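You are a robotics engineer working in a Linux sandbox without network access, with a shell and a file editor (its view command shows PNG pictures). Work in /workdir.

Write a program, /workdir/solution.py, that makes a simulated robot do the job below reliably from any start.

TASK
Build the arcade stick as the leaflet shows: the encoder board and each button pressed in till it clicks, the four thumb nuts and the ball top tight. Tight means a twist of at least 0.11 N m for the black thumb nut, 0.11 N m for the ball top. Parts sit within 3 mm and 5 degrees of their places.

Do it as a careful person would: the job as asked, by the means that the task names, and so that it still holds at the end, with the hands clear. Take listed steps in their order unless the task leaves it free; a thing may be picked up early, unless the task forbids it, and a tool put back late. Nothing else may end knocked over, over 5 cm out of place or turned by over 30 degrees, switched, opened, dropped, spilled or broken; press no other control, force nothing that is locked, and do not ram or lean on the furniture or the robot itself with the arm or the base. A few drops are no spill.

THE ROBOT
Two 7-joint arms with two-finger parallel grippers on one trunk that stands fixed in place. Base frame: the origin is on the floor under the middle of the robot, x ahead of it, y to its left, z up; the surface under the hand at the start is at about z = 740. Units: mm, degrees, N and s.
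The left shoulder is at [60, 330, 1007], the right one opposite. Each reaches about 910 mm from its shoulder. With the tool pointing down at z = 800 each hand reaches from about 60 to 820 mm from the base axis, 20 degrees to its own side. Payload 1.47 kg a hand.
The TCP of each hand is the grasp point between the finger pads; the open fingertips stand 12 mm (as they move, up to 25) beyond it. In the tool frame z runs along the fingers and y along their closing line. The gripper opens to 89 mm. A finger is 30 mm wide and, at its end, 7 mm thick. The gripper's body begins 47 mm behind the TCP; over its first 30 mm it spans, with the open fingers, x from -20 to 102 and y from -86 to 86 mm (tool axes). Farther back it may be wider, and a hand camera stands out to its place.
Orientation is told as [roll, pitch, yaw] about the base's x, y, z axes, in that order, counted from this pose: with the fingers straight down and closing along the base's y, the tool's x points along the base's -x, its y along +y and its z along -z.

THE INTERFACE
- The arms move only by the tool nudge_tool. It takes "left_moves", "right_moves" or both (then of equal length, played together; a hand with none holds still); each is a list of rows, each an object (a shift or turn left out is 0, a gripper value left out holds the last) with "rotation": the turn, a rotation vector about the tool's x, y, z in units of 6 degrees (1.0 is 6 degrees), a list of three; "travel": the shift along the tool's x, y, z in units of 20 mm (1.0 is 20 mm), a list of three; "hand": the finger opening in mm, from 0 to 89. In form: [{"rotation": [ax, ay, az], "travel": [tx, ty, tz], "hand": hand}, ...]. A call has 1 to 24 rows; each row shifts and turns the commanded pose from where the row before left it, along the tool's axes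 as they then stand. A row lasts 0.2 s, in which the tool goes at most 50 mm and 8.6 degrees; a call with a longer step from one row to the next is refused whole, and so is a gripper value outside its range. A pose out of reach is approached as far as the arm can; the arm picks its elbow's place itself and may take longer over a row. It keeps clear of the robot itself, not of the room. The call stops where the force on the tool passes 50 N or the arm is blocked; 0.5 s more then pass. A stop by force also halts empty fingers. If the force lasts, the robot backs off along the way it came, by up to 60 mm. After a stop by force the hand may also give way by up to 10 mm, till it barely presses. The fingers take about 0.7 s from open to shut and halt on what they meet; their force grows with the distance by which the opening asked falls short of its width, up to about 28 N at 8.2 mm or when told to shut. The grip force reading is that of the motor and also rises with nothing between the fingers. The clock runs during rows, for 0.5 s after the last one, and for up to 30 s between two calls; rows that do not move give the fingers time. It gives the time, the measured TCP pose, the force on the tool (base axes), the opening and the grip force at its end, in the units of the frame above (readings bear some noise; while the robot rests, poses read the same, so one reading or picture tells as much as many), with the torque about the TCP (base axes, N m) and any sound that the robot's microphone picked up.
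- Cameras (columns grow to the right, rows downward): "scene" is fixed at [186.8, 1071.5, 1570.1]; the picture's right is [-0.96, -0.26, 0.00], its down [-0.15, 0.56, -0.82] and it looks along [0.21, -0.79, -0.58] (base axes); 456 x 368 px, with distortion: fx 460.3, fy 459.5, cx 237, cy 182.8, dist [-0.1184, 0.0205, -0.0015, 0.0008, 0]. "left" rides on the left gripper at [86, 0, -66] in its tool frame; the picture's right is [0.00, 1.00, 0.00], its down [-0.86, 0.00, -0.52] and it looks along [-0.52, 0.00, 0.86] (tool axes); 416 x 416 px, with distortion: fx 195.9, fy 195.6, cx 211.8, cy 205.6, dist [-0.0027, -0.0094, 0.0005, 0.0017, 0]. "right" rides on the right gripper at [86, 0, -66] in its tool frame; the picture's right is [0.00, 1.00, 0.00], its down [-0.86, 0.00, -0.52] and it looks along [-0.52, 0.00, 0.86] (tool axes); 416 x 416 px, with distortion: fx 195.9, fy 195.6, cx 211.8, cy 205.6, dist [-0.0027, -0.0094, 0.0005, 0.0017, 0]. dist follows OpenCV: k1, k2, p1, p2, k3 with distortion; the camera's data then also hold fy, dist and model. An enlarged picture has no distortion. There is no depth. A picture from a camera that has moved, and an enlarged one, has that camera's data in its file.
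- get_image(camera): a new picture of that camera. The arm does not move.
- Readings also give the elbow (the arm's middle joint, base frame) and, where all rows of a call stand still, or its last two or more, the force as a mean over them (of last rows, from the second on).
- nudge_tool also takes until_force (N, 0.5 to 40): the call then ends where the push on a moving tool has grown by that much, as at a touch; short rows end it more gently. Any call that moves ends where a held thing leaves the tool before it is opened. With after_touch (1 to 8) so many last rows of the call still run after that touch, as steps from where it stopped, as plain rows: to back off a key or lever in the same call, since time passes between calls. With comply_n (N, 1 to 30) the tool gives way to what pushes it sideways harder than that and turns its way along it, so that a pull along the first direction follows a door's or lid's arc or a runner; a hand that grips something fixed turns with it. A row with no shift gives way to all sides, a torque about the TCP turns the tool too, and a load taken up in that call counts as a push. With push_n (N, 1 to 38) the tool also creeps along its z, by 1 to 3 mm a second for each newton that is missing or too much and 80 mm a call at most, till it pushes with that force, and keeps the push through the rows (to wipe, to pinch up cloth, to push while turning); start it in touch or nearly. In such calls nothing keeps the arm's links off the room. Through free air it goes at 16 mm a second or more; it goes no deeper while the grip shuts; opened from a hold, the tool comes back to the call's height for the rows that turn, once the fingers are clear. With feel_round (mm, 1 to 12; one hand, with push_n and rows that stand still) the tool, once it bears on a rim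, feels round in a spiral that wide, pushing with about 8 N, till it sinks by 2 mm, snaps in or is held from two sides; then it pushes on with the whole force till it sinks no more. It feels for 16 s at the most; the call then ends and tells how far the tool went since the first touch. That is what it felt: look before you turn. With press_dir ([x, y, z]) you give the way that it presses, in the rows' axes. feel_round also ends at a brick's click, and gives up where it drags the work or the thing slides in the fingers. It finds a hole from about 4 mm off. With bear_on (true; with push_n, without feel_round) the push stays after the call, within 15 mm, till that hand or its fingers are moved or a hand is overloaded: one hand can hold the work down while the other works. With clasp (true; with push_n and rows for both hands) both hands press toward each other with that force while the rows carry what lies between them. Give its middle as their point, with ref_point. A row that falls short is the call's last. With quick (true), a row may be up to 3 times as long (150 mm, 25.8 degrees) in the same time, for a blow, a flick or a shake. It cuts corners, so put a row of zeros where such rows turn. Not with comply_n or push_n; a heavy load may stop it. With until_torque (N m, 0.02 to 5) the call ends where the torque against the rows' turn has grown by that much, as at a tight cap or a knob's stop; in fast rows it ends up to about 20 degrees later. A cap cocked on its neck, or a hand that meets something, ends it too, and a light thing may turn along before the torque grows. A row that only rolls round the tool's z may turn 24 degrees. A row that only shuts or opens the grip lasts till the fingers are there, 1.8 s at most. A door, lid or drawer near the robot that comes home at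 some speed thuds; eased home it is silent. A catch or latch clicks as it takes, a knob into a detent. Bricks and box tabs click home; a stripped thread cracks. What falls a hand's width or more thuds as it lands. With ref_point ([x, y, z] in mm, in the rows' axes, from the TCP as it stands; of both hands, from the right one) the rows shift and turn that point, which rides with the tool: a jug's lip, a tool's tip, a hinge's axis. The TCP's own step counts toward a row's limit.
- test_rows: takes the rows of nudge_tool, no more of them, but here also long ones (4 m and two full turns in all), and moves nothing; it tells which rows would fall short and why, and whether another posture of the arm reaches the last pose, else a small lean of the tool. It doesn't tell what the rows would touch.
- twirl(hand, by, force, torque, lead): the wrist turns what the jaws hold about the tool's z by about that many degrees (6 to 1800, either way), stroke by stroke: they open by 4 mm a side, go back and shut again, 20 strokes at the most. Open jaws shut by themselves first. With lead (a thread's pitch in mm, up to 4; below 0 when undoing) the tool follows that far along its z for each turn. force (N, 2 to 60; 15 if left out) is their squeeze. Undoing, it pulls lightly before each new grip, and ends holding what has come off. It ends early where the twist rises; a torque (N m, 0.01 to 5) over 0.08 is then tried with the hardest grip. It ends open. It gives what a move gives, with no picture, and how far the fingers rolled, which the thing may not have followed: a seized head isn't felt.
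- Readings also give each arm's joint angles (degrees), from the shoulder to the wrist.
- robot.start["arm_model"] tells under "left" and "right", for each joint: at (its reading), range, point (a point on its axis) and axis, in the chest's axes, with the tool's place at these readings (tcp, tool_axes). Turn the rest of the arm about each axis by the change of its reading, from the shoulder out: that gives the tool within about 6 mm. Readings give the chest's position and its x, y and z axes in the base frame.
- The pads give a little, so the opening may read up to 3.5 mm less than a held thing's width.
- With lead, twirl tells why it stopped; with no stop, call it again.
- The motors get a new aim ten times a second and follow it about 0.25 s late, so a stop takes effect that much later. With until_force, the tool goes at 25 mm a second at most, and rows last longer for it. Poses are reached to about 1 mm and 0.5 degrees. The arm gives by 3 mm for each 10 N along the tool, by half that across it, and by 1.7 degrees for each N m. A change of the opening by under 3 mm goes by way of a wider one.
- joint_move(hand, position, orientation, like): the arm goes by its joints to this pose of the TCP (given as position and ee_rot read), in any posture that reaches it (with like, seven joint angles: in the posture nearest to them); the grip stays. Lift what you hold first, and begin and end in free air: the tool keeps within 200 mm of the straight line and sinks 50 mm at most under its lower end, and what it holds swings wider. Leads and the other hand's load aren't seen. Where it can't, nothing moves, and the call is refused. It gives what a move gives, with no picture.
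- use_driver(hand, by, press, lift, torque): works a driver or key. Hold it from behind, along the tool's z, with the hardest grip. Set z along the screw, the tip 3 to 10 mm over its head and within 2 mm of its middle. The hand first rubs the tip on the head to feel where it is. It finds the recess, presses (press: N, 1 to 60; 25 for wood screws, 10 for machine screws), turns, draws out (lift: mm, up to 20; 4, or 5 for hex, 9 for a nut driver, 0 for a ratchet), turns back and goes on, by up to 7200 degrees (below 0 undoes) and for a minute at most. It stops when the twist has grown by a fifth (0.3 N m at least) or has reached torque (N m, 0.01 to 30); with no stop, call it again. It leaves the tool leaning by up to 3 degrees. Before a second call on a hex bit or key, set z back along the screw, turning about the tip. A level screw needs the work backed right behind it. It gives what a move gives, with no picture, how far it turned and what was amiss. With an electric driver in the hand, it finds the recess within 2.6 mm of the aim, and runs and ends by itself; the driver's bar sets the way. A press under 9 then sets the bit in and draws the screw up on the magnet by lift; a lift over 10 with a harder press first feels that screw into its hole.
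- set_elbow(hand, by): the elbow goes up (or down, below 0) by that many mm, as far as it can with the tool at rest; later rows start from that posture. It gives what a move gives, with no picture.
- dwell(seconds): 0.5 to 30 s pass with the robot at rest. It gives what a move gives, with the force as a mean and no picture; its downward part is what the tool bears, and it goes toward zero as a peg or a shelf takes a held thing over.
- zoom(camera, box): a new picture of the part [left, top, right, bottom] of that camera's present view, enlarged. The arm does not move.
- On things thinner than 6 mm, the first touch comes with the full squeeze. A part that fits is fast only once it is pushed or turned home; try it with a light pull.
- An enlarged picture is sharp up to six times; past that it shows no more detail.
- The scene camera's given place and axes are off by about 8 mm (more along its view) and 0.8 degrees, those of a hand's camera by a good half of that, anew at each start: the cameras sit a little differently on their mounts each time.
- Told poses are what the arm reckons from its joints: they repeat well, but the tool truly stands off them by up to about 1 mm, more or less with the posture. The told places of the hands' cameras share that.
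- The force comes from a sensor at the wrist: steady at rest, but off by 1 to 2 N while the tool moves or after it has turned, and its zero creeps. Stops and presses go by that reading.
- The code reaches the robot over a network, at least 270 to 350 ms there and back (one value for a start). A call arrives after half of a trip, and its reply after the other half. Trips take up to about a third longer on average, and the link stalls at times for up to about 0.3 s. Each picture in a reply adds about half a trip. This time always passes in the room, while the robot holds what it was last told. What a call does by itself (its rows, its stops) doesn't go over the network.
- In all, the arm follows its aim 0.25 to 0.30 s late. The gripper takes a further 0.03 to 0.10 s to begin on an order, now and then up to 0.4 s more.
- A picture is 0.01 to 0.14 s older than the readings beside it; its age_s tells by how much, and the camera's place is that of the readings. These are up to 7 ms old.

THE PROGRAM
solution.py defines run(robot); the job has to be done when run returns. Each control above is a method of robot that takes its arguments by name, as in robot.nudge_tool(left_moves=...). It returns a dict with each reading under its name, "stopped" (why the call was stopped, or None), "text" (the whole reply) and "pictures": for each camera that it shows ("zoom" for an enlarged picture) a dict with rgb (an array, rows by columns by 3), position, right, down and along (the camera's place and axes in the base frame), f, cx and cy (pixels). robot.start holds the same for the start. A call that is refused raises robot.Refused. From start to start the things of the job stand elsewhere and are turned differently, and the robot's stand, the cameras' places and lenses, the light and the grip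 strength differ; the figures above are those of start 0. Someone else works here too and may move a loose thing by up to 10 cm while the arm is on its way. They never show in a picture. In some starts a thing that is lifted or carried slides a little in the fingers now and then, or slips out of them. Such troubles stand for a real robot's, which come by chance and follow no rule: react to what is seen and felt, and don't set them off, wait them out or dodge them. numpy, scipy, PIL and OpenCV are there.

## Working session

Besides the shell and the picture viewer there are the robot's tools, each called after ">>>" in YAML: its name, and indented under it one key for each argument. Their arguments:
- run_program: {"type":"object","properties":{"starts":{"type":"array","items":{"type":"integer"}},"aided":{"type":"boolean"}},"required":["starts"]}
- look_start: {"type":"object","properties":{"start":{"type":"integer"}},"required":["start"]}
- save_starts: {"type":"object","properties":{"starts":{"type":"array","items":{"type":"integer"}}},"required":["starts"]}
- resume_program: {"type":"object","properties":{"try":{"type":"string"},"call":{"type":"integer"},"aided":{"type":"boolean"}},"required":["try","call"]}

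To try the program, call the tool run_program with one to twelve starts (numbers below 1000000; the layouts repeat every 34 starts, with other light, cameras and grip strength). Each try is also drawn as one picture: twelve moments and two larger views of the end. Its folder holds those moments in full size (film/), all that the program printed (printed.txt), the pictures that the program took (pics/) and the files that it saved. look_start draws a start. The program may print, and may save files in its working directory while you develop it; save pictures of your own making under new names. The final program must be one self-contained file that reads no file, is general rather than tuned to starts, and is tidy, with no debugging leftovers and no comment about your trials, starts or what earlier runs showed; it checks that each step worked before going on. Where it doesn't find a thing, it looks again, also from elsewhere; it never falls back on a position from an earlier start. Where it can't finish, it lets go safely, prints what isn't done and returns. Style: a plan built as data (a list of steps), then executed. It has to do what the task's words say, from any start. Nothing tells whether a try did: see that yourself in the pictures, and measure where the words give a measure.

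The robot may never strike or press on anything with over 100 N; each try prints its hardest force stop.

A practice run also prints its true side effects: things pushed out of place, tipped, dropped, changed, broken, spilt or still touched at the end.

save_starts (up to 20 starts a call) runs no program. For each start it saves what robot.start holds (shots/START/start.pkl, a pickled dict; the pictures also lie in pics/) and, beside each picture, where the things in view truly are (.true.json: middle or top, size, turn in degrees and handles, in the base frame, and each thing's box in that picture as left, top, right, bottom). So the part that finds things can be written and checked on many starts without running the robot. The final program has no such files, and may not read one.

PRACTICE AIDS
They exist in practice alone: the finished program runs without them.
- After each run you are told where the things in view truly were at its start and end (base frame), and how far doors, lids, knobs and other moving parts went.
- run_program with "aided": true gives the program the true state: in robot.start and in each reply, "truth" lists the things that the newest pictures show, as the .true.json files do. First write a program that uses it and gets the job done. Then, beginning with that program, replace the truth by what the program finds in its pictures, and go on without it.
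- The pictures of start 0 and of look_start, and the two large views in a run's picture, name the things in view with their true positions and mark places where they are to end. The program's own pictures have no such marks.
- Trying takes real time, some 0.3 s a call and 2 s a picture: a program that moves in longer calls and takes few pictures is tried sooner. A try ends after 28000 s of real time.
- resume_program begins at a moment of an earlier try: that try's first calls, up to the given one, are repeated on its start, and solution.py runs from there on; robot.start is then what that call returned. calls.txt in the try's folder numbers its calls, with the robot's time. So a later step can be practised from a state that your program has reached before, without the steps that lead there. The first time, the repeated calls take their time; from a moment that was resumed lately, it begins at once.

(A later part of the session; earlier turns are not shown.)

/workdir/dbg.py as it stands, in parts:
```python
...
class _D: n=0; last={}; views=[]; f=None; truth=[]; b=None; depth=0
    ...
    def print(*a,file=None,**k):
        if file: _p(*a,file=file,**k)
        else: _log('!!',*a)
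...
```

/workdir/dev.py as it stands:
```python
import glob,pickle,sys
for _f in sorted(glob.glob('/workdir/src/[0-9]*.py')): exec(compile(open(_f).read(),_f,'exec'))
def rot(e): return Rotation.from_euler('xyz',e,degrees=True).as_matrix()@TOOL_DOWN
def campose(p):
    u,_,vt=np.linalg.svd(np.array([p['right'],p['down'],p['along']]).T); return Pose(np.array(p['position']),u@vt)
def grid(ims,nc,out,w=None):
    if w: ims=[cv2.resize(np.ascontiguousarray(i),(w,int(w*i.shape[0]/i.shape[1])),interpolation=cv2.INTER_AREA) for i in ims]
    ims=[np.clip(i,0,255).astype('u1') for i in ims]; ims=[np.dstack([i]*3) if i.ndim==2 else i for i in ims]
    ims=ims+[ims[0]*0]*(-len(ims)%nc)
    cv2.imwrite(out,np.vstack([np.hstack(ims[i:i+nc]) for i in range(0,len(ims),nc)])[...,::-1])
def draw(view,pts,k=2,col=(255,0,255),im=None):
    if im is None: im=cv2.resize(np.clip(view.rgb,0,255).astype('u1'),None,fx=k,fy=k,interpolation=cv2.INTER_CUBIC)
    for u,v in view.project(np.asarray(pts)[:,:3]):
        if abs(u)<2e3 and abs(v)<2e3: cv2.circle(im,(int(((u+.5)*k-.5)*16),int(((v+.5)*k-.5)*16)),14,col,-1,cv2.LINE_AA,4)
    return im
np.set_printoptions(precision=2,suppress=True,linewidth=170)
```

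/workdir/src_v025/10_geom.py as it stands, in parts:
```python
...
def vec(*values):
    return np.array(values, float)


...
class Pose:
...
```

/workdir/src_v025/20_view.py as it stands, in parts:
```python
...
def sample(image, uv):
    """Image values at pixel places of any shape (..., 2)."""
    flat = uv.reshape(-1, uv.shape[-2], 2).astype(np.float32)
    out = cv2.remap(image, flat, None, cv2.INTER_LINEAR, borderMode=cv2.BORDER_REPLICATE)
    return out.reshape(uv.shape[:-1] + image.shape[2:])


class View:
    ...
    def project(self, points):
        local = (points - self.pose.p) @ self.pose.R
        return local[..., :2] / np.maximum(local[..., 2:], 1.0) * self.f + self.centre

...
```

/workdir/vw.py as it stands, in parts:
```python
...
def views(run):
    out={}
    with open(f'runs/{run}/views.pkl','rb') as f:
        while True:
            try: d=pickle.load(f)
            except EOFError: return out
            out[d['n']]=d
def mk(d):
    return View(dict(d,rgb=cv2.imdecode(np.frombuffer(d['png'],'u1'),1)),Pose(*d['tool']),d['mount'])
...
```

```bash
cd /workdir && cat src/65_handler.py src/70_builder.py src/80_plan.py
```

```text
# ---------------------------------------------------------------- handling parts

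MEETING = (-20, -215, 140)      # where one hand passes a part to the other, in the mat's frame


def from_above(held):
    return held.kind is BALL or held.pose.axis[2] < -0.55


def sits_straight(held, fit):
    """Whether a held part is in line with the tool, and in its middle if it is to be screwed on."""
    return angle(held.pose.axis, -Z) < 3.5 and abs(held.pose.inv.p[:2]).max() < (2 if fit.lead else 13)


class Handler(Finder):
    """Picks loose parts up, turns them the right way up, carries them and sets them down."""

    def __init__(self, robot):
        super().__init__(robot)
        self.failed_grasps = []
        self.doubted = []       # places at which the last look before a grasp missed the part
        self.attempt = 0        # how often the present step has failed

    def pick(self, thing, *places, may_clear=True):
        """Takes the thing with the arm that suits the places, and returns that arm."""
        choices = []
        for arm in self.by_reach(thing.pose.p, *places):
            grasp = best_grasp(arm, thing, self.room.blocks(thing), self.failed_grasps)
            if grasp:
                choices.append((grasp.cost + 4 * len(choices), arm, grasp))
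            if grasp and grasp.cost < 5:
                break
        if not choices:
            raise Trouble(f"the {thing.kind.name} is out of reach")
        _, arm, grasp = min(choices, key=lambda choice: choice[0])
        if may_clear and self.clear_way(thing, grasp.pose, grasp.opening):
            return self.pick(thing, *places, may_clear=False)
        if grasp.gap < -9:
            self.room.empty.append(thing.pose.p)
            self.room.forget(thing)
            raise Missing(f"there is no room for the fingers round the {thing.kind.name}", thing.pose.p)
        back = -grasp.pose.axis
        depth = min(thing.kind.size[2], 24) + 6
        self.failed_grasps.append(grasp.pose)
        self.travel(self.use(arm), grasp.pose + back * depth, thing, grasp.opening)
        if arm.feel(grasp.pose + back * depth, step=5, force=4) > 3:
            raise Trouble(f"the way to the {thing.kind.name} is blocked")
        self.check_still_there(arm, thing)
        arm.home_in(grasp.pose + back * (depth - 2))
        if arm.feel(grasp.pose, step=2.5, force=3) > 1.8:
            raise Trouble(f"the fingers met something beside the {thing.kind.name}")
        arm.take(thing, grasp.width)
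        self.failed_grasps.pop()
        self.room.forget(thing)
        free = arm.aim + self.room.overhang(thing)
        arm.go(free + Z * 3, free + Z * 24, step=6)
        return arm

    def check_still_there(self, arm, thing):
        """A last look before the grasp, unless the thing is hidden or such a look has been wrong about it."""
        view = arm.look(thing.pose.p, 60 + max(thing.kind.size))
        if self.room.hides(thing, view.pose.p) or any(norm(place - thing.pose.p) < 2.5 for place in self.doubted):
            return
        seen = refine([view], thing, LEVEL, (2.5, 1.6, 0.9))
        if seen.score < 0.25 or norm(seen.pose.p - thing.pose.p) > 3.5:
            self.doubted.append(thing.pose.p)
            self.failed_grasps.pop()
            raise Missing(f"the {thing.kind.name} is no longer where it was seen", thing.pose.p)

    def clear_way(self, target, pose, opening):
        """Moves a small part away that would be under the hand; tells whether there was one."""
        for guess in self.room.likely:
            if guess is not target and clearance(guess.blocks, pose, opening) < 1:
                thing = self.confirm(guess)
                if thing and thing.kind in SMALL_PARTS and clearance(thing.blocks, pose, opening) < 1:
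                    self.set_down(self.turn_upright(self.pick(thing, may_clear=False)), away_from=pose.p)
                return True
        return False

    def carry(self, arm, pose):
        """Takes the held part to the pose, or just above it, low and slowly so that it cannot fall far."""
        if arm.aim.axis[2] > -0.5:
            self.travel(arm, self.under(arm, arm.aim))
        room, start = self.room, arm.aim
        blocks = room.blocks() + [room.box((-900, 900), (-900, 900), MAT + 29)]
        low = [block for block in blocks if block.top < room.case.p[2] + 140]
        short, least = turn_of(pose.R @ start.R.T), min(0, clearance(room.blocks(), start, arm.opening)) - 2
        changes = [short] + [short - 360 * unit(short)] * bool(norm(short) > 80)
        for way, change in itertools.product(room.ways(start.p, pose.p, max(arm.held.kind.size[:2]) / 2)[:8], changes):
            poses = low_over(low, [Pose(point, turn(change * share) @ start.R)
                                   for point, share in zip(way, np.linspace(0, 1, len(way)))], arm)
            if arm.effort(*poses[::2]) < np.inf and all(clearance(blocks, place, arm.opening) > least for place in poses):
                return arm.go(*poses, pose + Z * max(0, poses[-1].p[2] - pose.p[2]), step=17)
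        return self.travel(arm, pose)

    @staticmethod
    def under(arm, pose):
        """The pose with the fingers down, near the mat, from which the hand rises most easily to the given one."""
        poses = sorted((Pose(pose.p - Z * 150, down(yaw)) for yaw in range(0, 360, 45)), key=pose.turn_to)
        return next((low for low in poses if arm.effort(low, low + Z * 100) < np.inf), poses[0])

    def check_hold(self, arm):
        """Makes sure that the part still sits in the fingers as it was taken."""
        held = arm.held
        expected = replace(held, pose=arm.pose @ held.pose)
        seen = in_fingers(arm.look(expected.pose.p, 45 + 1.2 * max(held.kind.size)), expected)
        if seen.score > 0.4 and (norm(seen.pose.p - expected.pose.p) > 2.2 or seen.pose.turn_to(expected.pose) > 5):
            arm.held = replace(held, pose=arm.pose.inv @ seen.pose)
            raise Trouble(f"the {held.kind.name} has slid in the fingers")

    def turn_upright(self, arm):
        """Passes a round part with a free end from hand to hand till one holds it from above; returns that arm."""
        while arm.held.kind.profile and abs(arm.held.pose.axis[1]) < 0.7 and not from_above(arm.held):
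            arm = self.hand_over(arm)
        return arm

    def hold_out(self, giver):
        """Holds the part's free end toward the other hand: returns that hand's axes for taking it, and the part."""
        held, side, meeting = giver.held, -giver.side, self.room.mat(MEETING)
        end_on = abs(held.pose.axis[2]) > 0.7
        axes = turn(X * 90 * side) @ down(180) if end_on else down(90 * side)
        pose = Pose(meeting - axes @ held.pose.p, axes)
        self.carry(giver, self.under(giver, pose))
        self.travel(giver, pose)
        self.check_hold(giver)
        part = replace(held, pose=giver.pose @ held.pose)
        out = part.pose.axis * np.sign(part.pose.axis[1]) * side
        return swing(Y * side, out) @ turn(X * -90 * side) @ down(180 - 90 * side), part

    def hand_over(self, giver):
        axes, part = self.hold_out(giver)
        taker, out = self.other(giver), -axes[:, 2]
        width = part.kind.width(np.sign(out @ part.pose.axis))
        goal = Pose(part.pose(Z * part.kind.waist) + out * (HAND_GAP + fingertip(width)), axes)
        self.travel(taker, goal + out * 85, opening=max(width + 10, 38))
        try:
            taker.home_in(goal + out * 40, goal + out * 22, step=15)
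            if taker.feel(goal, step=2, force=3) > 1.8:
                raise Trouble("the hands could not meet")
            taker.take(part, width)
        except Trouble:
            taker.grip(width + 10)
            taker.go(goal + out * 85, step=15)
            raise
        giver.release(12)
        giver.go(giver.aim + out * -85, step=15)
        return self.use(taker)

    def look_under(self, arm):
        """Shows the underside of a held ball to the other hand's camera, to learn where its hole is."""
        axes, ball = self.hold_out(arm)
        viewer = self.other(arm)
        self.travel(viewer, Pose(ball.pose.p - axes @ [30, 0, 110], axes), opening=80)
        seen = with_hole([viewer.look(ball.pose.p, 90)], ball)
        if not seen or angle(seen.pose.axis, ball.pose.axis) > 8:
            arm.held = replace(ball, pose=arm.pose.inv @ (seen.pose if seen else ball.pose.varied(FREE[3] * 90)))
        self.park(viewer)

    def goal_for(self, arm, place, turns, rise=0.0, wrist_free=False):
        """The tool's pose that puts the held part in the place, turned by any of these; None if there is none."""
        blocks, options = self.room.blocks(), []
        for yaw in turns:
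            goal = place.turned(turn(Z * yaw), place.p) @ arm.held.pose.inv
            cost = arm.effort(self.room.above(goal, arm.held), goal)
            if cost < np.inf and clearance(self.room.columns, goal, arm.opening) > 5:
                cost += goal.turn_to(arm.pose) + 3 * wrist_free * abs(arm.chain.solve(goal)[6])
                options.append((cost + 20 * max(0, 4 - clearance(blocks, goal + Z * rise, arm.opening + 8)), goal))
        return min(options, key=lambda option: option[0])[1] if options else None

    def free_spot(self, near, away_from):
        """A place on the mat with room round it that both arms reach."""
        room = self.room
        spots = room.mat(grid_of((160, 16), (380, 16), 0) + [-25, 0, MAT])
        space = np.min([block.aside(spots) for block in room.obstacles() + room.grounds[:1]]
                       + [10 - room.grounds[1].aside(spots)], axis=0)
        for arm in self.arms:
            space -= np.maximum(0, np.abs(norm((spots - arm.chain.shoulder)[:, :2]) - 460) - 200)
        if away_from is not None:
            space = np.minimum(space, norm(spots - away_from) - 70)
        return spots[np.argmax(np.minimum(space, 60) - norm(spots - near) / 50)]

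    def set_down(self, arm, away_from=None):
        """Sets the held part on a free place of the mat: upright if it can, else with its top toward the robot."""
        held, turns = arm.held, np.arange(0, 360, 30)
        axes = TOOL_DOWN @ held.pose.R
        if from_above(held):
            axes = swing(axes[:, 2], Z, BALL_TILT if held.kind is BALL else 180) @ axes
        elif not held.kind.profile:
            turns = turns[np.abs(wrap(turns + heading(axes[:, 2]))) > 110]
        place = Pose(self.free_spot(arm.pose.p, away_from) - Z * (held.kind.hull @ axes[2]).min(), axes)
        goal = self.goal_for(arm, place, turns)
        if goal is None:
            raise Trouble(f"there is no place to set the {held.kind.name} down")
        self.carry(self.use(arm), goal + Z * 30)
        arm.feel(goal + Z * 14, step=5, force=3)
        arm.feel(goal + Z * -8, step=1.5)
        self.room.settle(replace(held, pose=arm.pose @ held.pose))
        arm.release(10)
        self.rise(arm)

    def fetch(self, step):
        """Takes up a part for the step so that it can be fitted: returns the arm and its pose at the seat."""
        seat, fit = self.room.case @ step.seat, step.fit
        for handled in range(7):
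            thing = self.find(step.kind, step.colour, seat.p)
            if thing.kind is BALL and (handled or self.attempt) and angle(thing.pose.axis, Z) < 1:
                self.look_round(thing)
            arm = self.pick(thing, seat.p)
            if thing.kind is BALL and self.attempt and sits_straight(arm.held, fit):
                self.look_under(arm)
            if sits_straight(arm.held, fit):
                turns = range(0, 360, step.kind.symmetry or 15)
                if goal := self.goal_for(arm, self.room.case @ arm.skew @ step.seat, turns, fit.deepest, fit.lead > 0):
                    return arm, goal
            self.set_down(self.turn_upright(arm))
        raise Trouble(f"the {step.kind.name} could not be taken the right way")

    def recover(self):
        """Frees both hands and lifts them clear; what they hold is set down on the mat."""
        for arm in sorted(self.arms, key=lambda arm: bool(arm.held)):
            if arm.held:
                self.set_down(arm)
            elif not arm.parked:
                arm.release(5 if arm.opening > 3 else 0)
                self.rise(arm)


# ---------------------------------------------------------------- fitting parts

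TIGHT, TIGHT_ENOUGH = 0.16, 0.13    # N m; the task asks for 0.11
STROKE = 105                        # how far the wrist rolls to each side of its middle when it screws
WIGGLES = [np.zeros(3)] + [turn(Z * 137.5 * k) @ X * 0.55 * np.sqrt(k + 1) for k in range(1, 15)]


class Builder(Handler):
    """The actions that the plan's steps are made of."""

    def __init__(self, robot):
        super().__init__(robot)
        self.worker = self.arms[0]      # the arm that fits the present part

    def get_ready(self, _):
        self.room = Room(self.find_case(), self.arms)
        first, second = (self.calibrate(arm) for arm in self.arms)
        if norm(first.p - second.p) > 3:
            raise Trouble("the two cameras do not agree on the case")
        self.room = Room(between(first, second, 99, 99, 2)[0], self.arms)
        for arm, case in zip(self.arms, (first, second)):
            arm.skew = self.room.case.inv @ case

    def survey(self, _):
        for viewpoint in SURVEY:
            self.scan(*viewpoint)

    def insert(self, step):
        """Fetches the part and lowers it into its seat. The hand keeps hold."""
        if self.attempt:
            self.follow_case(step)
        arm, goal = self.fetch(step)
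        fit, self.worker = step.fit, arm
        part = replace(arm.held, pose=self.room.case @ step.seat)
        try:
            self.carry(arm, goal + Z * (fit.entry + 14))
            arm.home_in(goal + Z * (fit.entry + 14), step=8)
            self.check_hold(arm)
            self.feel_in(arm, goal, fit)
        except Missing:
            if norm((arm.pose.p - goal.p)[:2]) > 6:
                raise
            part.score = 0.5        # it has fallen, and may well be in its seat
        self.room.fitted[step] = part

    def feel_in(self, arm, goal, fit):
        """Lowers the hand to the goal, trying round about whenever the part meets a rim."""
        if arm.feel(goal + Z * (fit.entry + 4), step=3, force=3) > 2:
            self.room.changed.append(goal.p)
            raise Trouble(f"something is in the {arm.held.kind.name}'s way")
        arm.clicked, height, middle, tries = False, fit.entry + 1, goal, 0
        while height > fit.caught and not arm.clicked:
            if tries == len(WIGGLES):
                raise Trouble(f"the {arm.held.kind.name} does not go in")
            aim, before = middle + WIGGLES[tries], height
            arm.home_in(aim + Z * (height + 2.5), step=3)
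            height = fit.deepest + arm.feel(aim + Z * fit.deepest, step=1.5 if fit.entry > 30 else 1)
            for rubbing in ({}, {"feel_round": 3}):
                if fit.rubs and height > fit.caught and tries % 3 == 0:
                    arm.play([{}] * 3, push_n=6, **rubbing)
                    height = (arm.pose.p - goal.p)[2]
                    aim = Pose(arm.pose.p - Z * height, goal.R)
            middle, tries = (aim, 1) if height < before - 4 else (middle, tries + 1)

    def push_home(self, arm):
        """Presses harder and harder till there is a click; tells whether there was one."""
        for force in (9, 16, 24, 32):
            if not arm.clicked:
                arm.play([{}] * 3, push_n=force)
        return arm.clicked

    def snap_held(self, step):
        arm = self.worker
        if not arm.held:
            raise Missing(f"the {step.kind.name} is no longer in the hand", arm.pose.p)
        arm.play([{}] * 3, push_n=8)
        if not self.push_home(arm):
            raise Missing(f"the {step.kind.name} did not click", arm.pose.p)

    def let_go(self, _):
        if self.worker.held:
            self.worker.release(7)
        self.worker.go(self.worker.aim + Z * 22, step=6)

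    def top_of(self, step):
        return (self.room.case @ self.worker.skew @ step.seat)(Z * step.kind.size[2] / 2)

    def press(self, step):
        """Presses a button that lies in its hole with the shut fingers."""
        arm, top = self.worker, self.top_of(step)
        if not -2 < self.probe(self.use(arm), top, 15, 3) < 17:
            raise Missing("the button is not in its hole", top)
        clicked = self.push_home(arm)
        proud = (arm.pose(Z * fingertip(0)) - top)[2]
        self.rise(arm)
        if proud > 3:
            raise Missing("the button does not go into its hole", top)
        if not clicked and proud > 0.3:
            raise Trouble("the button did not click")

    def tighten(self, step):
        """Screws the part down till it is tight, and feels that it has come all the way."""
        arm, top, kind = self.worker, self.top_of(step), step.kind
        if not arm.held:
            self.grip_on_thread(arm, step)
        tight = self.screw(arm, top, step.fit.lead)
        arm.go(arm.aim + Z * kind.size[2], step=8)
        proud = self.probe(arm, top, 9, 3)
        if proud < -2.5:
            raise Missing(f"the {kind.name} is not on its thread", top)
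        if proud > 1.8 and tight:
            self.grip_on_thread(arm, step)
            for _ in range(3):
                arm.roll(STROKE - arm.chain.wrist_roll(arm.joints))
                arm.call("twirl", hand=arm.name, by=-2 * STROKE, force=30, lead=-step.fit.lead)
                arm.release(8)
        if proud > 1.8 or not tight:
            raise Trouble(f"the {kind.name} has not run home")

    def screw(self, arm, top, lead):
        """Turns what is between the fingers, stroke by stroke, about the upright through top; tells if it became tight."""
        arm.held, torque, height = None, TIGHT, arm.pose.p[2]
        for _ in range(22):
            by = float(STROKE - arm.chain.wrist_roll(arm.joints))
            if by > 20:
                strokes = arm.call("twirl", hand=arm.name, by=by, force=15, torque=torque, lead=lead)["strokes"]
                if "torque asked for" in arm.text or arm.opening < 4:
                    return arm.opening > 4
                if strokes > 2:     # the fingers slide on it even with their hardest grip
                    torque = max(TIGHT_ENOUGH, torque - 0.015)
                height = min(height, arm.pose.p[2])
                centred = Pose(vec(*top[:2], height), swing(arm.aim.axis, -Z) @ arm.aim.R)
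                if norm(centred.p - arm.pose.p) > 1.6 or centred.turn_to(arm.pose) > 1:
                    arm.go(centred, step=2)
            arm.roll(-STROKE - arm.chain.wrist_roll(arm.joints))
        return False

    def grip_on_thread(self, arm, step):
        kind, top = step.kind, self.top_of(step)
        proud = self.probe(self.use(arm), top, 12, 3)
        if not -2.5 < proud < step.fit.entry + 2:
            raise Missing(f"the {kind.name} is not on its thread", top)
        tips = top + Z * (proud + kind.grip_z[0] - kind.size[2] / 2)
        pose = Pose(tips + Z * fingertip(kind.width(1)), down(heading(tips - arm.chain.shoulder) + 180))
        self.travel(arm, pose + Z * (kind.size[2] + 5), opening=kind.width(1) + 9)
        arm.feel(pose, step=3, force=3)

    def look_over(self, step):
        """Sees from two sides that the part sits in its seat."""
        expected = self.room.fitted[step]
        seen = self.inspect(self.worker, expected) or self.inspect(self.other(self.worker), expected)
        if seen and (norm(seen.pose.p - expected.pose.p) > 3.5 or angle(seen.pose.axis, Z) > 6):
            self.room.settle(seen)
        elif seen or expected.score == SURE:
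            return
        raise Missing(f"the {step.kind.name} does not sit in its seat", expected.pose.p)

    def follow_case(self, _):
        self.watch_case(self.worker)

    def lay_panel(self, step):
        """Carries the panel between both hands over the lever and lowers it on the studs."""
        for _ in range(6):
            panel, seat = self.find(PANEL, ""), self.room.case @ step.seat
            over = seat + Z * 62
            lifted = Pose(vec(*panel.pose.p[:2], over.p[2]), turn(Z * panel.pose.yaw))
            route = [panel.pose, lifted, *between(lifted, over, 100, 30), seat]
            clasp = Clasp(self.arms, panel.pose, route, self.room.blocks(panel))
            if not any(self.clear_way(panel, clasp.tool(arm), clasp.hooks[arm].opening) for arm in self.arms):
                break
        try:
            self.hook_on(clasp, panel)
            self.carry_panel(clasp, lifted, over, seat)
        finally:
            self.unhook(clasp)
        self.room.forget(panel)
        self.room.fitted[step] = replace(panel, pose=seat)

    def hook_on(self, clasp, panel):
        for arm in sorted(self.arms, key=lambda arm: arm.parked):
            self.travel(arm, clasp.tool(arm, gap=25), panel, clasp.hooks[arm].opening)
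        for arm in self.arms:
            arm.go(self.room.above(clasp.tool(arm)), step=10)
            arm.feel(clasp.tool(arm) + Z * 30, step=5, force=4)
        seen = clasp.sight(panel.pose)
        if seen.score < 0.25 or norm(seen.pose.p - panel.pose.p) > 3:
            raise Missing("the panel is no longer where it was seen", panel.pose.p)
        for arm in self.arms:
            arm.home_in(clasp.tool(arm) + Z * 18, step=5)
            if arm.feel(clasp.tool(arm), step=2, force=3) > 1.8:
                raise Trouble("a finger met something beside the panel")
        clasp.go(panel.pose, clasp.SHUT, 1)

    def carry_panel(self, clasp, lifted, over, seat):
        start = clasp.panel
        try:
            clasp.go(start + Z * 10, clasp.SHUT, 2)
            if not clasp.bears_panel():
                raise Trouble("the panel did not come up with the hands")
            clasp.go(lifted, clasp.SHUT, 8)
            clasp.go(over, clasp.SHUT, 8)
            for height, step in ((22, 5), (14, 2)):
                seen = clasp.sight(clasp.panel)
                if seen.score < 0.25:
                    raise Trouble("the panel is not seen between the hands")
                goal = seat @ seen.pose.inv @ clasp.panel
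                clasp.go(Pose(vec(*goal.p[:2], clasp.panel.p[2]), goal.R), clasp.SHUT, 2)
                clasp.go(goal + Z * height, clasp.SHUT, step)
            for wiggle in WIGGLES:
                clasp.lower(goal + wiggle + Z * 5.5, 0.7, 3)
                if clasp.panel.p[2] < goal.p[2] + 8:
                    return
                clasp.go(goal + wiggle + Z * 12, clasp.SHUT, 2)
            raise Trouble("the panel does not go on the studs")
        except Trouble:
            if norm((clasp.panel.p - start.p)[:2]) > 10:
                clasp.go(Pose(vec(*clasp.panel.p[:2], over.p[2]), clasp.panel.R), clasp.SHUT, 5)
                clasp.go(lifted, clasp.SHUT, 8)
            clasp.lower(start, 4, 6)
            raise

    def unhook(self, clasp):
        if clasp.gap < clasp.OPEN:
            clasp.go(clasp.panel + Z * 0.5, clasp.OPEN + 2, 1)
        for arm in self.arms:
            self.rise(arm)
        for arm in self.arms:
            arm.go(arm.aim + unit((arm.aim.p - clasp.panel.p) * [1, 1, 0]) * 25 + Y * 70 * arm.side + Z * 60)
        self.worker = self.use(self.arms[0])

    def feel_panel(self, _):
        """Feels that both ends of the panel lie on the rim, and rubs an end down that has stayed on its studs."""
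        for place in ([-50, 95, DECK], [50, -100, DECK]):
            point = self.room.case(place)
            proud = self.probe(self.worker, point, 13, 3)
            if proud < -2.5:
                raise Missing("the panel is not on the case", point)
            if proud > 1.5:
                self.worker.play([{}] * 3, push_n=6, feel_round=4)
                raise Trouble("the panel did not lie flat")


# ---------------------------------------------------------------- the plan

@dataclass(eq=False)
class Fit:
    """How a kind of part goes in. Heights count from where it ends."""
    z: float            # of its middle, in the case's frame
    actions: tuple
    entry: float = 0    # where it can first touch its seat
    caught: float = 0   # under this it has gone in
    deepest: float = 0  # how far the hand takes it
    lead: float = 0     # its thread's pitch
    rubs: bool = False  # its fit is so close that it is rubbed round on the rim


@dataclass(eq=False)
class Step:
    title: str
    actions: tuple
    kind: Kind = None
    colour: str = ""
    seat: Pose = None
    fit: Fit = None


PRESSED = Fit(-2.35, (Builder.insert, Builder.let_go, Builder.press), entry=18.4, caught=14.8, deepest=12.4)
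FITS = {
    BOARD: Fit(-39.3, (Builder.insert, Builder.snap_held, Builder.let_go, Builder.look_over), 8, 2.5, -2),
    LEVER: Fit(-26, (Builder.insert, Builder.let_go, Builder.look_over), entry=17, caught=8, deepest=-3),
    PANEL: Fit(1.5, (Builder.lay_panel, Builder.feel_panel)),
    NUT: Fit(10, (Builder.insert, Builder.tighten), entry=9, caught=6.3, deepest=1, lead=0.7),
    LARGE: PRESSED,
    SMALL: PRESSED,
    SLEEVE: Fit(15, (Builder.insert, Builder.let_go, Builder.look_over), entry=43.5, caught=8, deepest=-2, rubs=True),
    WASHER: Fit(4, (Builder.insert, Builder.let_go, Builder.look_over), entry=39, caught=20, deepest=3.5),
    BALL: Fit(49.1, (Builder.insert, Builder.tighten), entry=10.4, caught=9.1, deepest=4, lead=1.0),
}


def fitting(kind, place, colour=""):
    fit = FITS[kind]
    title = f"fit the {colour + ' ' * bool(colour)}{kind.name} at {place}"
    return Step(title, fit.actions + (Builder.follow_case,), kind, colour, Pose(vec(*place, fit.z)), fit)


PLAN = [
    Step("find the case and the parts", (Builder.get_ready, Builder.survey)),
    fitting(BOARD, (0, -42)),
    fitting(LEVER, SHAFT),
    fitting(PANEL, (0, 0)),
    *(fitting(NUT, stud) for stud in STUDS),
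    *(fitting(LARGE, hole, colour) for colour, holes in LARGE_HOLES.items() for hole in holes),
    *(fitting(SMALL, hole) for hole in SMALL_HOLES),
    fitting(SLEEVE, SHAFT),
    fitting(WASHER, SHAFT),
    fitting(BALL, SHAFT),
]
ATTEMPTS = 8


def perform(builder, step):
    """Does the step's actions. One that fails is tried again; if the part has gone astray, all are."""
    actions = list(step.actions)
    for builder.attempt in range(ATTEMPTS):
        try:
            if builder.attempt and builder.room:
                builder.recover()
            while actions:
                actions[0](builder, step)
                actions.pop(0)
            return True
        except Trouble as trouble:
            print(f"{step.title}: {trouble}")
            if isinstance(trouble, Lost):
                break
            if isinstance(trouble, Missing):
                builder.room.fitted.pop(step, None)
                builder.room.changed.append(trouble.place)
                actions = list(step.actions)
    return False


def run(robot):
    builder = Builder(robot)
    undone = list(PLAN)
    while undone and perform(builder, undone[0]):
        undone.pop(0)
    try:
        if builder.room:
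            builder.recover()
            for arm in builder.arms:
                builder.park(arm)
    except Trouble as trouble:
        print(f"the hands could not be drawn back: {trouble}")
    print("not done: " + "; ".join(step.title for step in undone) if undone else "the arcade stick is built")
```

```bash
cd /workdir && cat ev.py && cat dbg.py && cat sub.py && cat f.sh g.sh lg.sh sims.sh && ls
```

```text
# re-evaluates recorded close inspections: ev.py run...
from vw import *
import re,time
K={k.name.split()[0]:k for k in FITS}
def room_of(run,n):
    S=pickle.load(open(f'runs/{run}/states.pkl','rb')); st=max((s for s in S.values() if s['n']<=n),key=lambda s:s['n'])
    KK={k.name:k for k in FITS}; th=lambda t:Thing(KK[t[0]],Pose(np.array(t[1]),np.array(t[2])),t[3],t[4])
    r=Room(Pose(*map(np.array,st['mat'])),[]); r.case=Pose(*map(np.array,st['case'])); r.fitted={k:th(t) for k,t in st['fitted'].items()}; r.loose=[th(t) for t in st['loose']]; return r
def pairs(run):
    V=views(run); ks=sorted(V); last=0
    for l in open(f'runs/{run}/log.txt'):
        m=re.match(r'(\d+) \d+s inspect (.) <(\w*) (\w+) \[([^]]*)\] t(\d+) ([\d.]+)> -> (.*)',l)
        n=int(l.split()[0]) if l[0].isdigit() else last
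        if m:
            vs=[k for k in ks if last<k<=n and V[k]['f']>600]
            if len(vs)>=2 and m[4]!='button': yield n,[mk(V[k]) for k in vs[-2:]],Thing(K[m[4]],Pose(vec(*map(float,m[5].split())),turn(Y*int(m[6]))),m[3],float(m[7])),m[8],V[vs[-1]]['truth']
        last=n
def redo(run,n,vs,guess):
    room=room_of(run,n); kind=guess.kind
    if kind is LEVER and run<'025': guess.pose+=Z*-22
    kinds=[kind] if kind not in SMALL_PARTS else list(dict.fromkeys([kind]+lookalikes(guess.colour)))
    feet=[vec(*guess.foot[:2],l) for l in room.levels(guess.foot) if abs(l-guess.foot[2])>5 and guess.score<1]
    t=min((recognise(vs[:1],kinds,f,reach=16) for f in [guess.foot]+feet),key=doubt)
    return room,recognise(vs,kinds,t.foot,room.levels(t.foot)+[guess.foot[2]]*(guess.score==1),reach=8)
if __name__=='__main__':
  for run in sys.argv[1:]:
    for n,vs,g,old,T in pairs(run):
        room,t=redo(run,n,vs,g)
        tr=[f"{x['name'].split()[-1]} t{x['tilt']} d{norm(t.pose.p-x['centre']):.1f}" for x in T or [] if norm(t.pose.p-x['centre'])<(30 if t.kind is LEVER else 12)]
        print(run[9:],n,t.colour,t.kind.name.split()[0],*room.mat.inv(t.pose.p).round().astype(int),f't{angle(t.pose.axis,Z):.0f} {t.score:.2f} so{stands_out(vs[0],t):.2f} so{stands_out(vs[1],t):.2f} old',(re.findall(r'([\d.]+)>',old) or ['-'])[0],*tr)


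import pickle, time as _t, traceback as _tb, os as _os
_run=run
class _D: n=0; last={}; views=[]; f=None; truth=[]; b=None; depth=0
def _fmt(x):
    if isinstance(x,Thing): return f"<{x.colour} {x.kind.name.split()[0]} {x.pose.p.round(1)} t{angle(x.pose.axis,Z):.0f} {x.score:.2f}>"
    if isinstance(x,Pose): return f"{x.p.round(1)}y{x.yaw:.1f}t{min(angle(x.axis,Z),angle(x.axis,-Z)):.0f}"
    if isinstance(x,Grasp): return f"G({_fmt(x.pose)} c{x.cost:.1f} gap{x.gap:.1f} o{x.opening:.0f})"
    if isinstance(x,Arm): return x.name[0].upper()
    if isinstance(x,Kind): return x.name
    if isinstance(x,Step): return x.title
    if isinstance(x,View): return f"v{x.n}"
    if isinstance(x,np.ndarray): return str(x.round(1))
    if isinstance(x,(list,tuple)): return '('+','.join(map(_fmt,x[:6]))+')' if len(x)<9 else '..'
    if isinstance(x,(float,np.floating)): return f"{x:.2f}"
    if isinstance(x,(int,str,bool,np.bool_,type(None))): return str(x)
    return ''
def _log(*a): print(_D.n,f"{_D.last.get('time_s',0):.0f}s",*a,file=_D.f,flush=True)
def _true(p):
    ts=[t for t in _D.truth or [] if norm(p-t['centre'])<25]
    return ' '.join(f"TRUE[{t['name'].split()[-1]} {(p-t['centre']).round(1)} t{t['tilt']}]" for t in ts)
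def _wrap(o,k,pre=False):
    g=o[k] if isinstance(o,dict) else getattr(o,k)
    def f(*a,**kw):
        s=' '.join(filter(None,map(_fmt,a[:2] if k=='best_grasp' else a)))
        if pre: _log('>',k,s)
        r=g(*a,**kw)
        if not pre: _log(k,s,'->',_fmt(r),_true(r.pose.p) if isinstance(r,Thing) else '',(f"at {(a[0].pose.p-a[1].p).round(1)} F{_D.last[a[0].name+'_wrist_force']} j3={a[0].joints[2]:.0f}" if k=='feel' else f'o={a[0].opening}' if k=='take' else ''))
        return r
    o.__setitem__(k,f) if isinstance(o,dict) else setattr(o,k,f)
def _state(b):
    r=b.room; th=lambda t:(t.kind.name,t.pose.p,t.pose.R,t.colour,float(t.score))
    return dict(case=(r.case.p,r.case.R),mat=(r.mat.p,r.mat.R),loose=[th(t) for t in r.loose],fitted={s.title:th(t) for s,t in r.fitted.items()},arms={a.name:(a.mount,a.camera_bias,a.parked,(a.skew.p,a.skew.R)) for a in b.arms},n=_D.n,truth=_D.truth,
        lens={a.name:{k:b.arms[0].robot.start['pictures'][a.name][k] for k in('f','cx','cy')} for a in b.arms})
def _restore(b,st):
    K={k.name:k for k in FITS}; th=lambda t:Thing(K[t[0]],Pose(np.array(t[1]),np.array(t[2])),t[3],t[4])
    b.room=Room(Pose(*map(np.array,st['mat'])),b.arms); b.room.case=Pose(*map(np.array,st['case'])); b.room.loose=[th(t) for t in st['loose']]
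    b.room.fitted={s:th(st['fitted'][s.title]) for s in PLAN if s.title in st['fitted']}
    for a in b.arms: m,c,a.parked,k=st['arms'][a.name]; a.skew=Pose(*map(np.array,k)); a.mount,a.camera_bias=np.array(m),np.array(c)
def run(robot):
    global print
    np.set_printoptions(suppress=True); _D.f=open('log.txt','w'); _p=print; G=run.__globals__; states={}; vf=open('views.pkl','wb'); st=G.get('_RESUME')
    def print(*a,file=None,**k):
        if file: _p(*a,file=file,**k)
        else: _log('!!',*a)
    if st:
        _D.n=st['n']; robot.start['pictures']={k:dict(v,rgb=np.zeros((416,416,3))) for k,v in st['lens'].items()}
    class P:
        def __getattr__(_,k):
            if k in('start','Refused'): return getattr(robot,k)
            def f(**kw):
                try: r=getattr(robot,k)(**kw)
                except robot.Refused as e: _log('   REFUSED',k,str(e)[:60],np.round(kw.get('position',0)),np.round(kw.get('orientation',0))); raise
                finally: _D.n+=1
                if k=='zoom': _D.pic=r['pictures']['zoom']; _D.truth=r.get('truth')
                else:
                    _D.last=r; ex=[l for l in r['text'].split('\n') if l.strip() and not l.startswith(('left_','right_','chest','time_s','left joints allow','right joints allow','stops so far','hardest press')) and 'by as much as was asked' not in l]
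                    if ex or k=='twirl': _log('  ',k,' | '.join(ex)[:260],f"by={kw['by']:.0f} tq={kw.get('torque')} j3={r[kw['hand']+'_joint angles'][2]} j7={r[kw['hand']+'_joint angles'][6]} {r[kw['hand']+'_position']}" if k=='twirl' else '')
                    if _D.b and _D.b.room:
                        g=[(vec(*r[a.name+'_elbow'][:2])-a.chain.corner).min() for a in _D.b.arms]
                        if min(g)<90: _log('   ELBOW',k,g)
                return r
            return f
    look=Arm.look
    def lk(a,*x):
        v=look(a,*x); v.n=_D.n; p=_D.pic
        pickle.dump(dict(n=v.n,png=cv2.imencode('.jpg',np.array(p['rgb']),[1,97,7,0x111111])[1].tobytes(),f=p['f'],cx=p['cx'],cy=p['cy'],tool=(v.tool.p,v.tool.R),tcp=(a.pose.p,a.pose.R),mount=a.mount,arm=a.name,truth=_D.truth),vf); vf.flush(); return v
    Arm.look=lk
    for o,ks,pre in ((G,'best_grasp in_fingers with_hole',0),(Finder,'inspect probe calibrate find_case',0),(Finder,'scan',1),(Arm,'feel',0),(Arm,'take',0),(Clasp,'sight move',0),(Room,'move_case',1),(Handler,'hand_over set_down recover carry look_under',1)):
        for k in ks.split(): _wrap(o,k,pre)
    cs=Handler.check_still_there; rf=refine
    def cst(s,a,t):
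        def r(*x): q=rf(*x); _log('still',_fmt(x[0]),(q.pose.p-t.pose.p).round(1),_fmt(q.score)); return q
        G['refine']=r
        try: return cs(s,a,t)
        finally: G['refine']=rf
    Handler.check_still_there=cst
    pf=perform
    def perf(b,step):
        _D.b=b
        if st and not b.room: _restore(b,st)
        if st and (step.title in st['fitted'] or step is PLAN[0]): return True
        if b.room: states[step.title]=_state(b); pickle.dump(states,open('states.pkl','wb'))
        _log('=====',step.title,f'cpu {_t.process_time():.0f}'); return pf(b,step)
    G['perform']=perf
    try: _run(P())
    except Exception: _log('CRASH',_tb.format_exc()); _p('CRASH',_tb.format_exc()[-300:])
    _log(f'end cpu {_t.process_time():.0f}')
def sub(f,a,b):
    f='/workdir/src/'+f+'.py'; s=open(f).read(); assert s.count(a)==1,(f,a,s.count(a)); open(f,'w').write(s.replace(a,b))
def between(f,a,b,new):
    f='/workdir/src/'+f+'.py'; s=open(f).read(); i=s.index(a); j=s.index(b,i+1) if b else len(s); open(f,'w').write(s[:i]+new+s[j:])
#!/bin/bash
# f.sh run from to
./lg.sh $1 ${4:-165} | grep -vE '> (scan|take)|REFUSED' | awk -v a=$2 -v b=$3 '$1>=a && $1<=b' | sed -E 's/ F\[[^]]*\]//; s/best_grasp (.) <[^>]*> .. (\(.*\)|\.\.) ->/grasp \1 /; s/ j3=-?[0-9]$//; s/  +/ /g; s/\[ /[/g'; echo
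#!/bin/bash
# g.sh run from to : terse log
./lg.sh $1 260 | awk -v a=$2 -v b=$3 '$1>=a && $1<=b' | grep -vE "${V:-> (scan|take)|still|feel|None}" | sed -E 's/ F\[[^]]*\]//; s/best_grasp (.) <[^>]*> ->/grasp \1 /; s/inspect (.) <[^>]*> -> </insp \1 </; s/(in_fingers|with_hole) ([^ ]+) <[^>]*> ->/\1 \2/; s/  +/ /g; s/\[ /[/g; s/joint_move.*moved/jm/; s/; the commanded pose.*//; s/fit the //; s/ j3=-?[0-9]{1,2}$//' | cut -c1-${W:-150}; echo
#!/bin/bash
# lg.sh run : condensed log
sed -E 's/(left|right) joints allow a turn about the tool.s z of: \[[^]]*\]( \| )?//g; s/hardest press of base, trunk or arm so far: [0-9]+ N( \| )?//; s/stops so far: [0-9]+( \| )?//' runs/$1/log.txt | grep -vE '^[0-9]+ [0-9]+s +nudge_tool *$' | cut -c1-${2:-200}
#!/bin/bash
# sims.sh slip N... : offline runs two at a time
export OMP_NUM_THREADS=1 OPENBLAS_NUM_THREADS=1; p=$1; shift
echo "$@" | tr ' ' '\n' | xargs -P2 -I{} sh -c "timeout 270 python3 sim.py {} $p {} $X 2>&1 | tail -4 | cut -c1-200"
for n in "$@"; do echo "- $n"; grep -hE '!!|CRASH|BUMP|NOIK|SIM' runs/sim$n/log.txt | grep -v 'slipped out' | sed -E 's/\| stopped in row.*//; s/ +/ /g' | cut -c1-130 | head -${H:-14}; done
__pycache__
build.sh
dbg.py
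dev.py
ds.py
e.py
ev.py
f.sh
fake.py
g.sh
lg.sh
mont.py
my
pics
runs
shots
sim.py
sims.sh
sm.py
solution.py
src
src_v019
src_v024
src_v025
start0
sub.py
t.py
v.py
vw.py
x1.py
x2.py
x_ball.py
x_clasp.py
x_data.py
x_drop.py
x_flip.py
x_hand.py
x_rest.py
x_self.py
xbase.py
xlib.py
```

```bash
cd /workdir && cat vw.py && ./g.sh 025_start10 485 640 | head -70
```

```text
from dev import *
def views(run):
    out={}
    with open(f'runs/{run}/views.pkl','rb') as f:
        while True:
            try: d=pickle.load(f)
            except EOFError: return out
            out[d['n']]=d
def mk(d):
    return View(dict(d,rgb=cv2.imdecode(np.frombuffer(d['png'],'u1'),1)),Pose(*d['tool']),d['mount'])
def img(d): return cv2.imdecode(np.frombuffer(d['png'],'u1'),1)
if __name__=='__main__':
    # vw.py ncol width run:n,n,n ...
    ims=[]
    for a in sys.argv[3:]:
        r,ns=a.split(':'); V=views(r)
        for n in map(int,ns.split(',')):
            n=max(k for k in V if k<=n); im=cv2.resize(img(V[n]),(int(sys.argv[2]),)*2,interpolation=cv2.INTER_AREA); cv2.putText(im,f'{r[9:]}:{n}',(3,14),0,.45,(255,0,255)); ims.append(im)
    grid(ims,int(sys.argv[1]),'my/m.png')
494 1281s insp R <white lever [479.3 133.3 779.7] t0 0.57> TRUE[unit [0.3 0.3 -22.3] t0] 
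496 1283s > move_case [483.2 52.5 805.7]y0.1t0
496 1283s ===== button panel at (0, 0) cpu 474
501 1292s insp L < button [458.2 345.3 773.6] t0 0.92> TRUE[panel [0.2 0.3 -0.4] t0] 
511 1312s sight [458.2 345.3 773.6]y89.9t0 -> < button [457.8 345.3 774. ] t0 0.58> TRUE[panel [-0.2 0.3 -0. ] t0] 
516 1324s move [458.2 345.3 773.6]y89.9t0 -3.00 1 -> True 
517 1326s move [458.2 345.3 783.6]y89.9t0 -3.00 2 -> True 
519 1326s sight [458.2 345.3 783.6]y89.9t0 -> < button [458.2 345.5 782.8] t1 0.48> TRUE[panel [0.2 0.5 -0.2] t1] 
520 1328s nudge_tool stopped in row 5 (right hand): the held thing left the tool
520 1328s move [458.2 345.3 869.2]y89.9t0 -3.00 8 -> False 
522 1328s sight [458.2 345.3 806.9]y89.9t0 -> < button [457.9 345.6 805.5] t1 0.47> TRUE[panel [-0.1 0.6 -0.5] t1] 
523 1332s move [458.2 345.3 869.2]y89.9t0 -3.00 8 -> True 
525 1341s move [483.2 52.5 869.2]y0.1t0 -3.00 8 -> True 
527 1341s sight [483.2 52.5 869.2]y0.1t0 -> < button [482.5 54.3 867.7] t2 0.47> TRUE[panel [0.5 0.3 -0.3] t2] 
528 1344s move [483.8 50.6 869.2]y0.9t2 -3.00 2 -> True 
529 1346s move [483.8 50.6 830.8]y0.9t2 -3.00 5 -> True 
531 1346s sight [483.8 50.6 830.8]y0.9t2 -> < button [483.2 52.5 829.6] t0 0.46> TRUE[panel [0.2 0.5 -0.4] t0] 
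532 1348s move [483.8 50.6 830.8]y1.0t2 -3.00 2 -> True 
533 1350s move [483.8 50.6 822.5]y1.0t2 -3.00 2 -> True 
534 1352s move [483.8 50.6 814. ]y1.0t2 -3.00 0.70 -> False 
535 1354s move [483.8 50.6 820.5]y1.0t2 -3.00 2 -> True 
536 1355s move [483.2 51.1 814. ]y1.0t2 -3.00 0.70 -> False 
537 1356s move [483.2 51.1 820.5]y1.0t2 -3.00 2 -> True 
538 1358s move [483.9 49.6 814. ]y1.0t2 -3.00 0.70 -> False 
539 1359s move [483.9 49.6 820.5]y1.0t2 -3.00 2 -> True 
540 1361s move [484.5 51.4 814. ]y1.0t2 -3.00 0.70 -> False 
541 1362s move [484.5 51.4 820.5]y1.0t2 -3.00 2 -> True 
542 1364s move [482.6 50.4 814. ]y1.0t2 -3.00 0.70 -> False 
543 1365s move [482.6 50.4 820.5]y1.0t2 -3.00 2 -> True 
544 1366s move [484.9 49.8 814. ]y1.0t2 -3.00 0.70 -> False 
545 1368s move [484.9 49.8 820.5]y1.0t2 -3.00 2 -> True 
546 1369s move [483.4 52. 814. ]y1.0t2 -3.00 0.70 -> False 
547 1370s move [483.4 52. 820.5]y1.0t2 -3.00 2 -> True 
548 1372s move [483.1 49.2 814. ]y1.0t2 -3.00 0.70 -> False 
549 1373s move [483.1 49.2 820.5]y1.0t2 -3.00 2 -> True 
550 1375s move [485.3 51.1 814. ]y1.0t2 -3.00 0.70 -> False 
551 1377s move [485.3 51.1 820.5]y1.0t2 -3.00 2 -> True 
552 1378s move [482.2 51.2 814. ]y1.0t2 -3.00 0.70 -> False 
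553 1380s move [482.2 51.2 820.5]y1.0t2 -3.00 2 -> True 
554 1381s move [484.6 48.9 814. ]y1.0t2 -3.00 0.70 -> False 
555 1382s move [484.6 48.9 820.5]y1.0t2 -3.00 2 -> True 
556 1384s move [484.4 52.4 814. ]y1.0t2 -3.00 0.70 -> False 
557 1385s move [484.4 52.4 820.5]y1.0t2 -3.00 2 -> True 
558 1387s move [482.1 49.6 814. ]y1.0t2 -3.00 0.70 -> False 
559 1388s move [482.1 49.6 820.5]y1.0t2 -3.00 2 -> True 
560 1390s move [485.8 50.1 814. ]y1.0t2 -3.00 0.70 -> False 
561 1391s move [485.8 50.1 820.5]y1.0t2 -3.00 2 -> True 
562 1393s move [482.6 52.3 814. ]y1.0t2 -3.00 0.70 -> False 
563 1394s move [482.6 52.3 820.5]y1.0t2 -3.00 2 -> True 
564 1397s move [482.6 52.3 869.2]y1.0t2 -3.00 5 -> True 
565 1402s nudge_tool stopped in row 23 (right hand): the held thing left the tool
565 1402s move [458.2 345.3 869.2]y89.9t0 -3.00 8 -> False 
567 1402s sight [468.7 218.6 867.9]y51.5t1 -> < button [467.5 220. 867.4] t2 0.09> 
568 1406s move [468.7 218.6 868.4]y51.5t1 7.00 1 -> True 
571 1413s !! button panel at (0, 0): the hands were stopped with the panel: stopped in row 23 (right hand): the held thing left the tool
571 1413s > recover 
571 1413s !! at [531. 374. 951.]
```

```bash
cd /workdir && export OMP_NUM_THREADS=1 OPENBLAS_NUM_THREADS=1 && cat > t.py <<'E'
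from ev import *
V=views('025_start10'); d=V[496]; v=mk(d)
print(v.size, [ (t['name'],t['centre'],t.get('turn')) for t in d['truth']][:6]); print(d['truth'][0])
# rectify at rim height
case=Pose(vec(483,55,805))
g=np.dstack(np.meshgrid(np.arange(-100,100,.25),np.arange(-145,145,.25),[0],indexing='ij'))
im=sample(v.rgb,v.project(case(g)))
cv2.imwrite('my/m.png',cv2.cvtColor(np.uint8(np.clip(16*np.sqrt(im+4),0,255)),cv2.COLOR_RGB2BGR))
E
python3 t.py
```

```text
[416. 416.] [('lever unit', [479.0, 133.0, 802.0], None), ('button panel', [458.0, 345.0, 774.0], None), ('shaft sleeve', [385.0, -197.0, 767.0], None), ('dust washer', [336.0, -55.0, 764.0], None), ('encoder board', [598.0, -194.0, 756.0], None), ('black thumb nut', [316.0, 76.0, 758.0], None)]
{'name': 'lever unit', 'centre': [479.0, 133.0, 802.0], 'size': [52.0, 52.0, 92.0], 'yaw': 0.0, 'tilt': 0, 'foot_top_z': [756.0, 848.0]}
```

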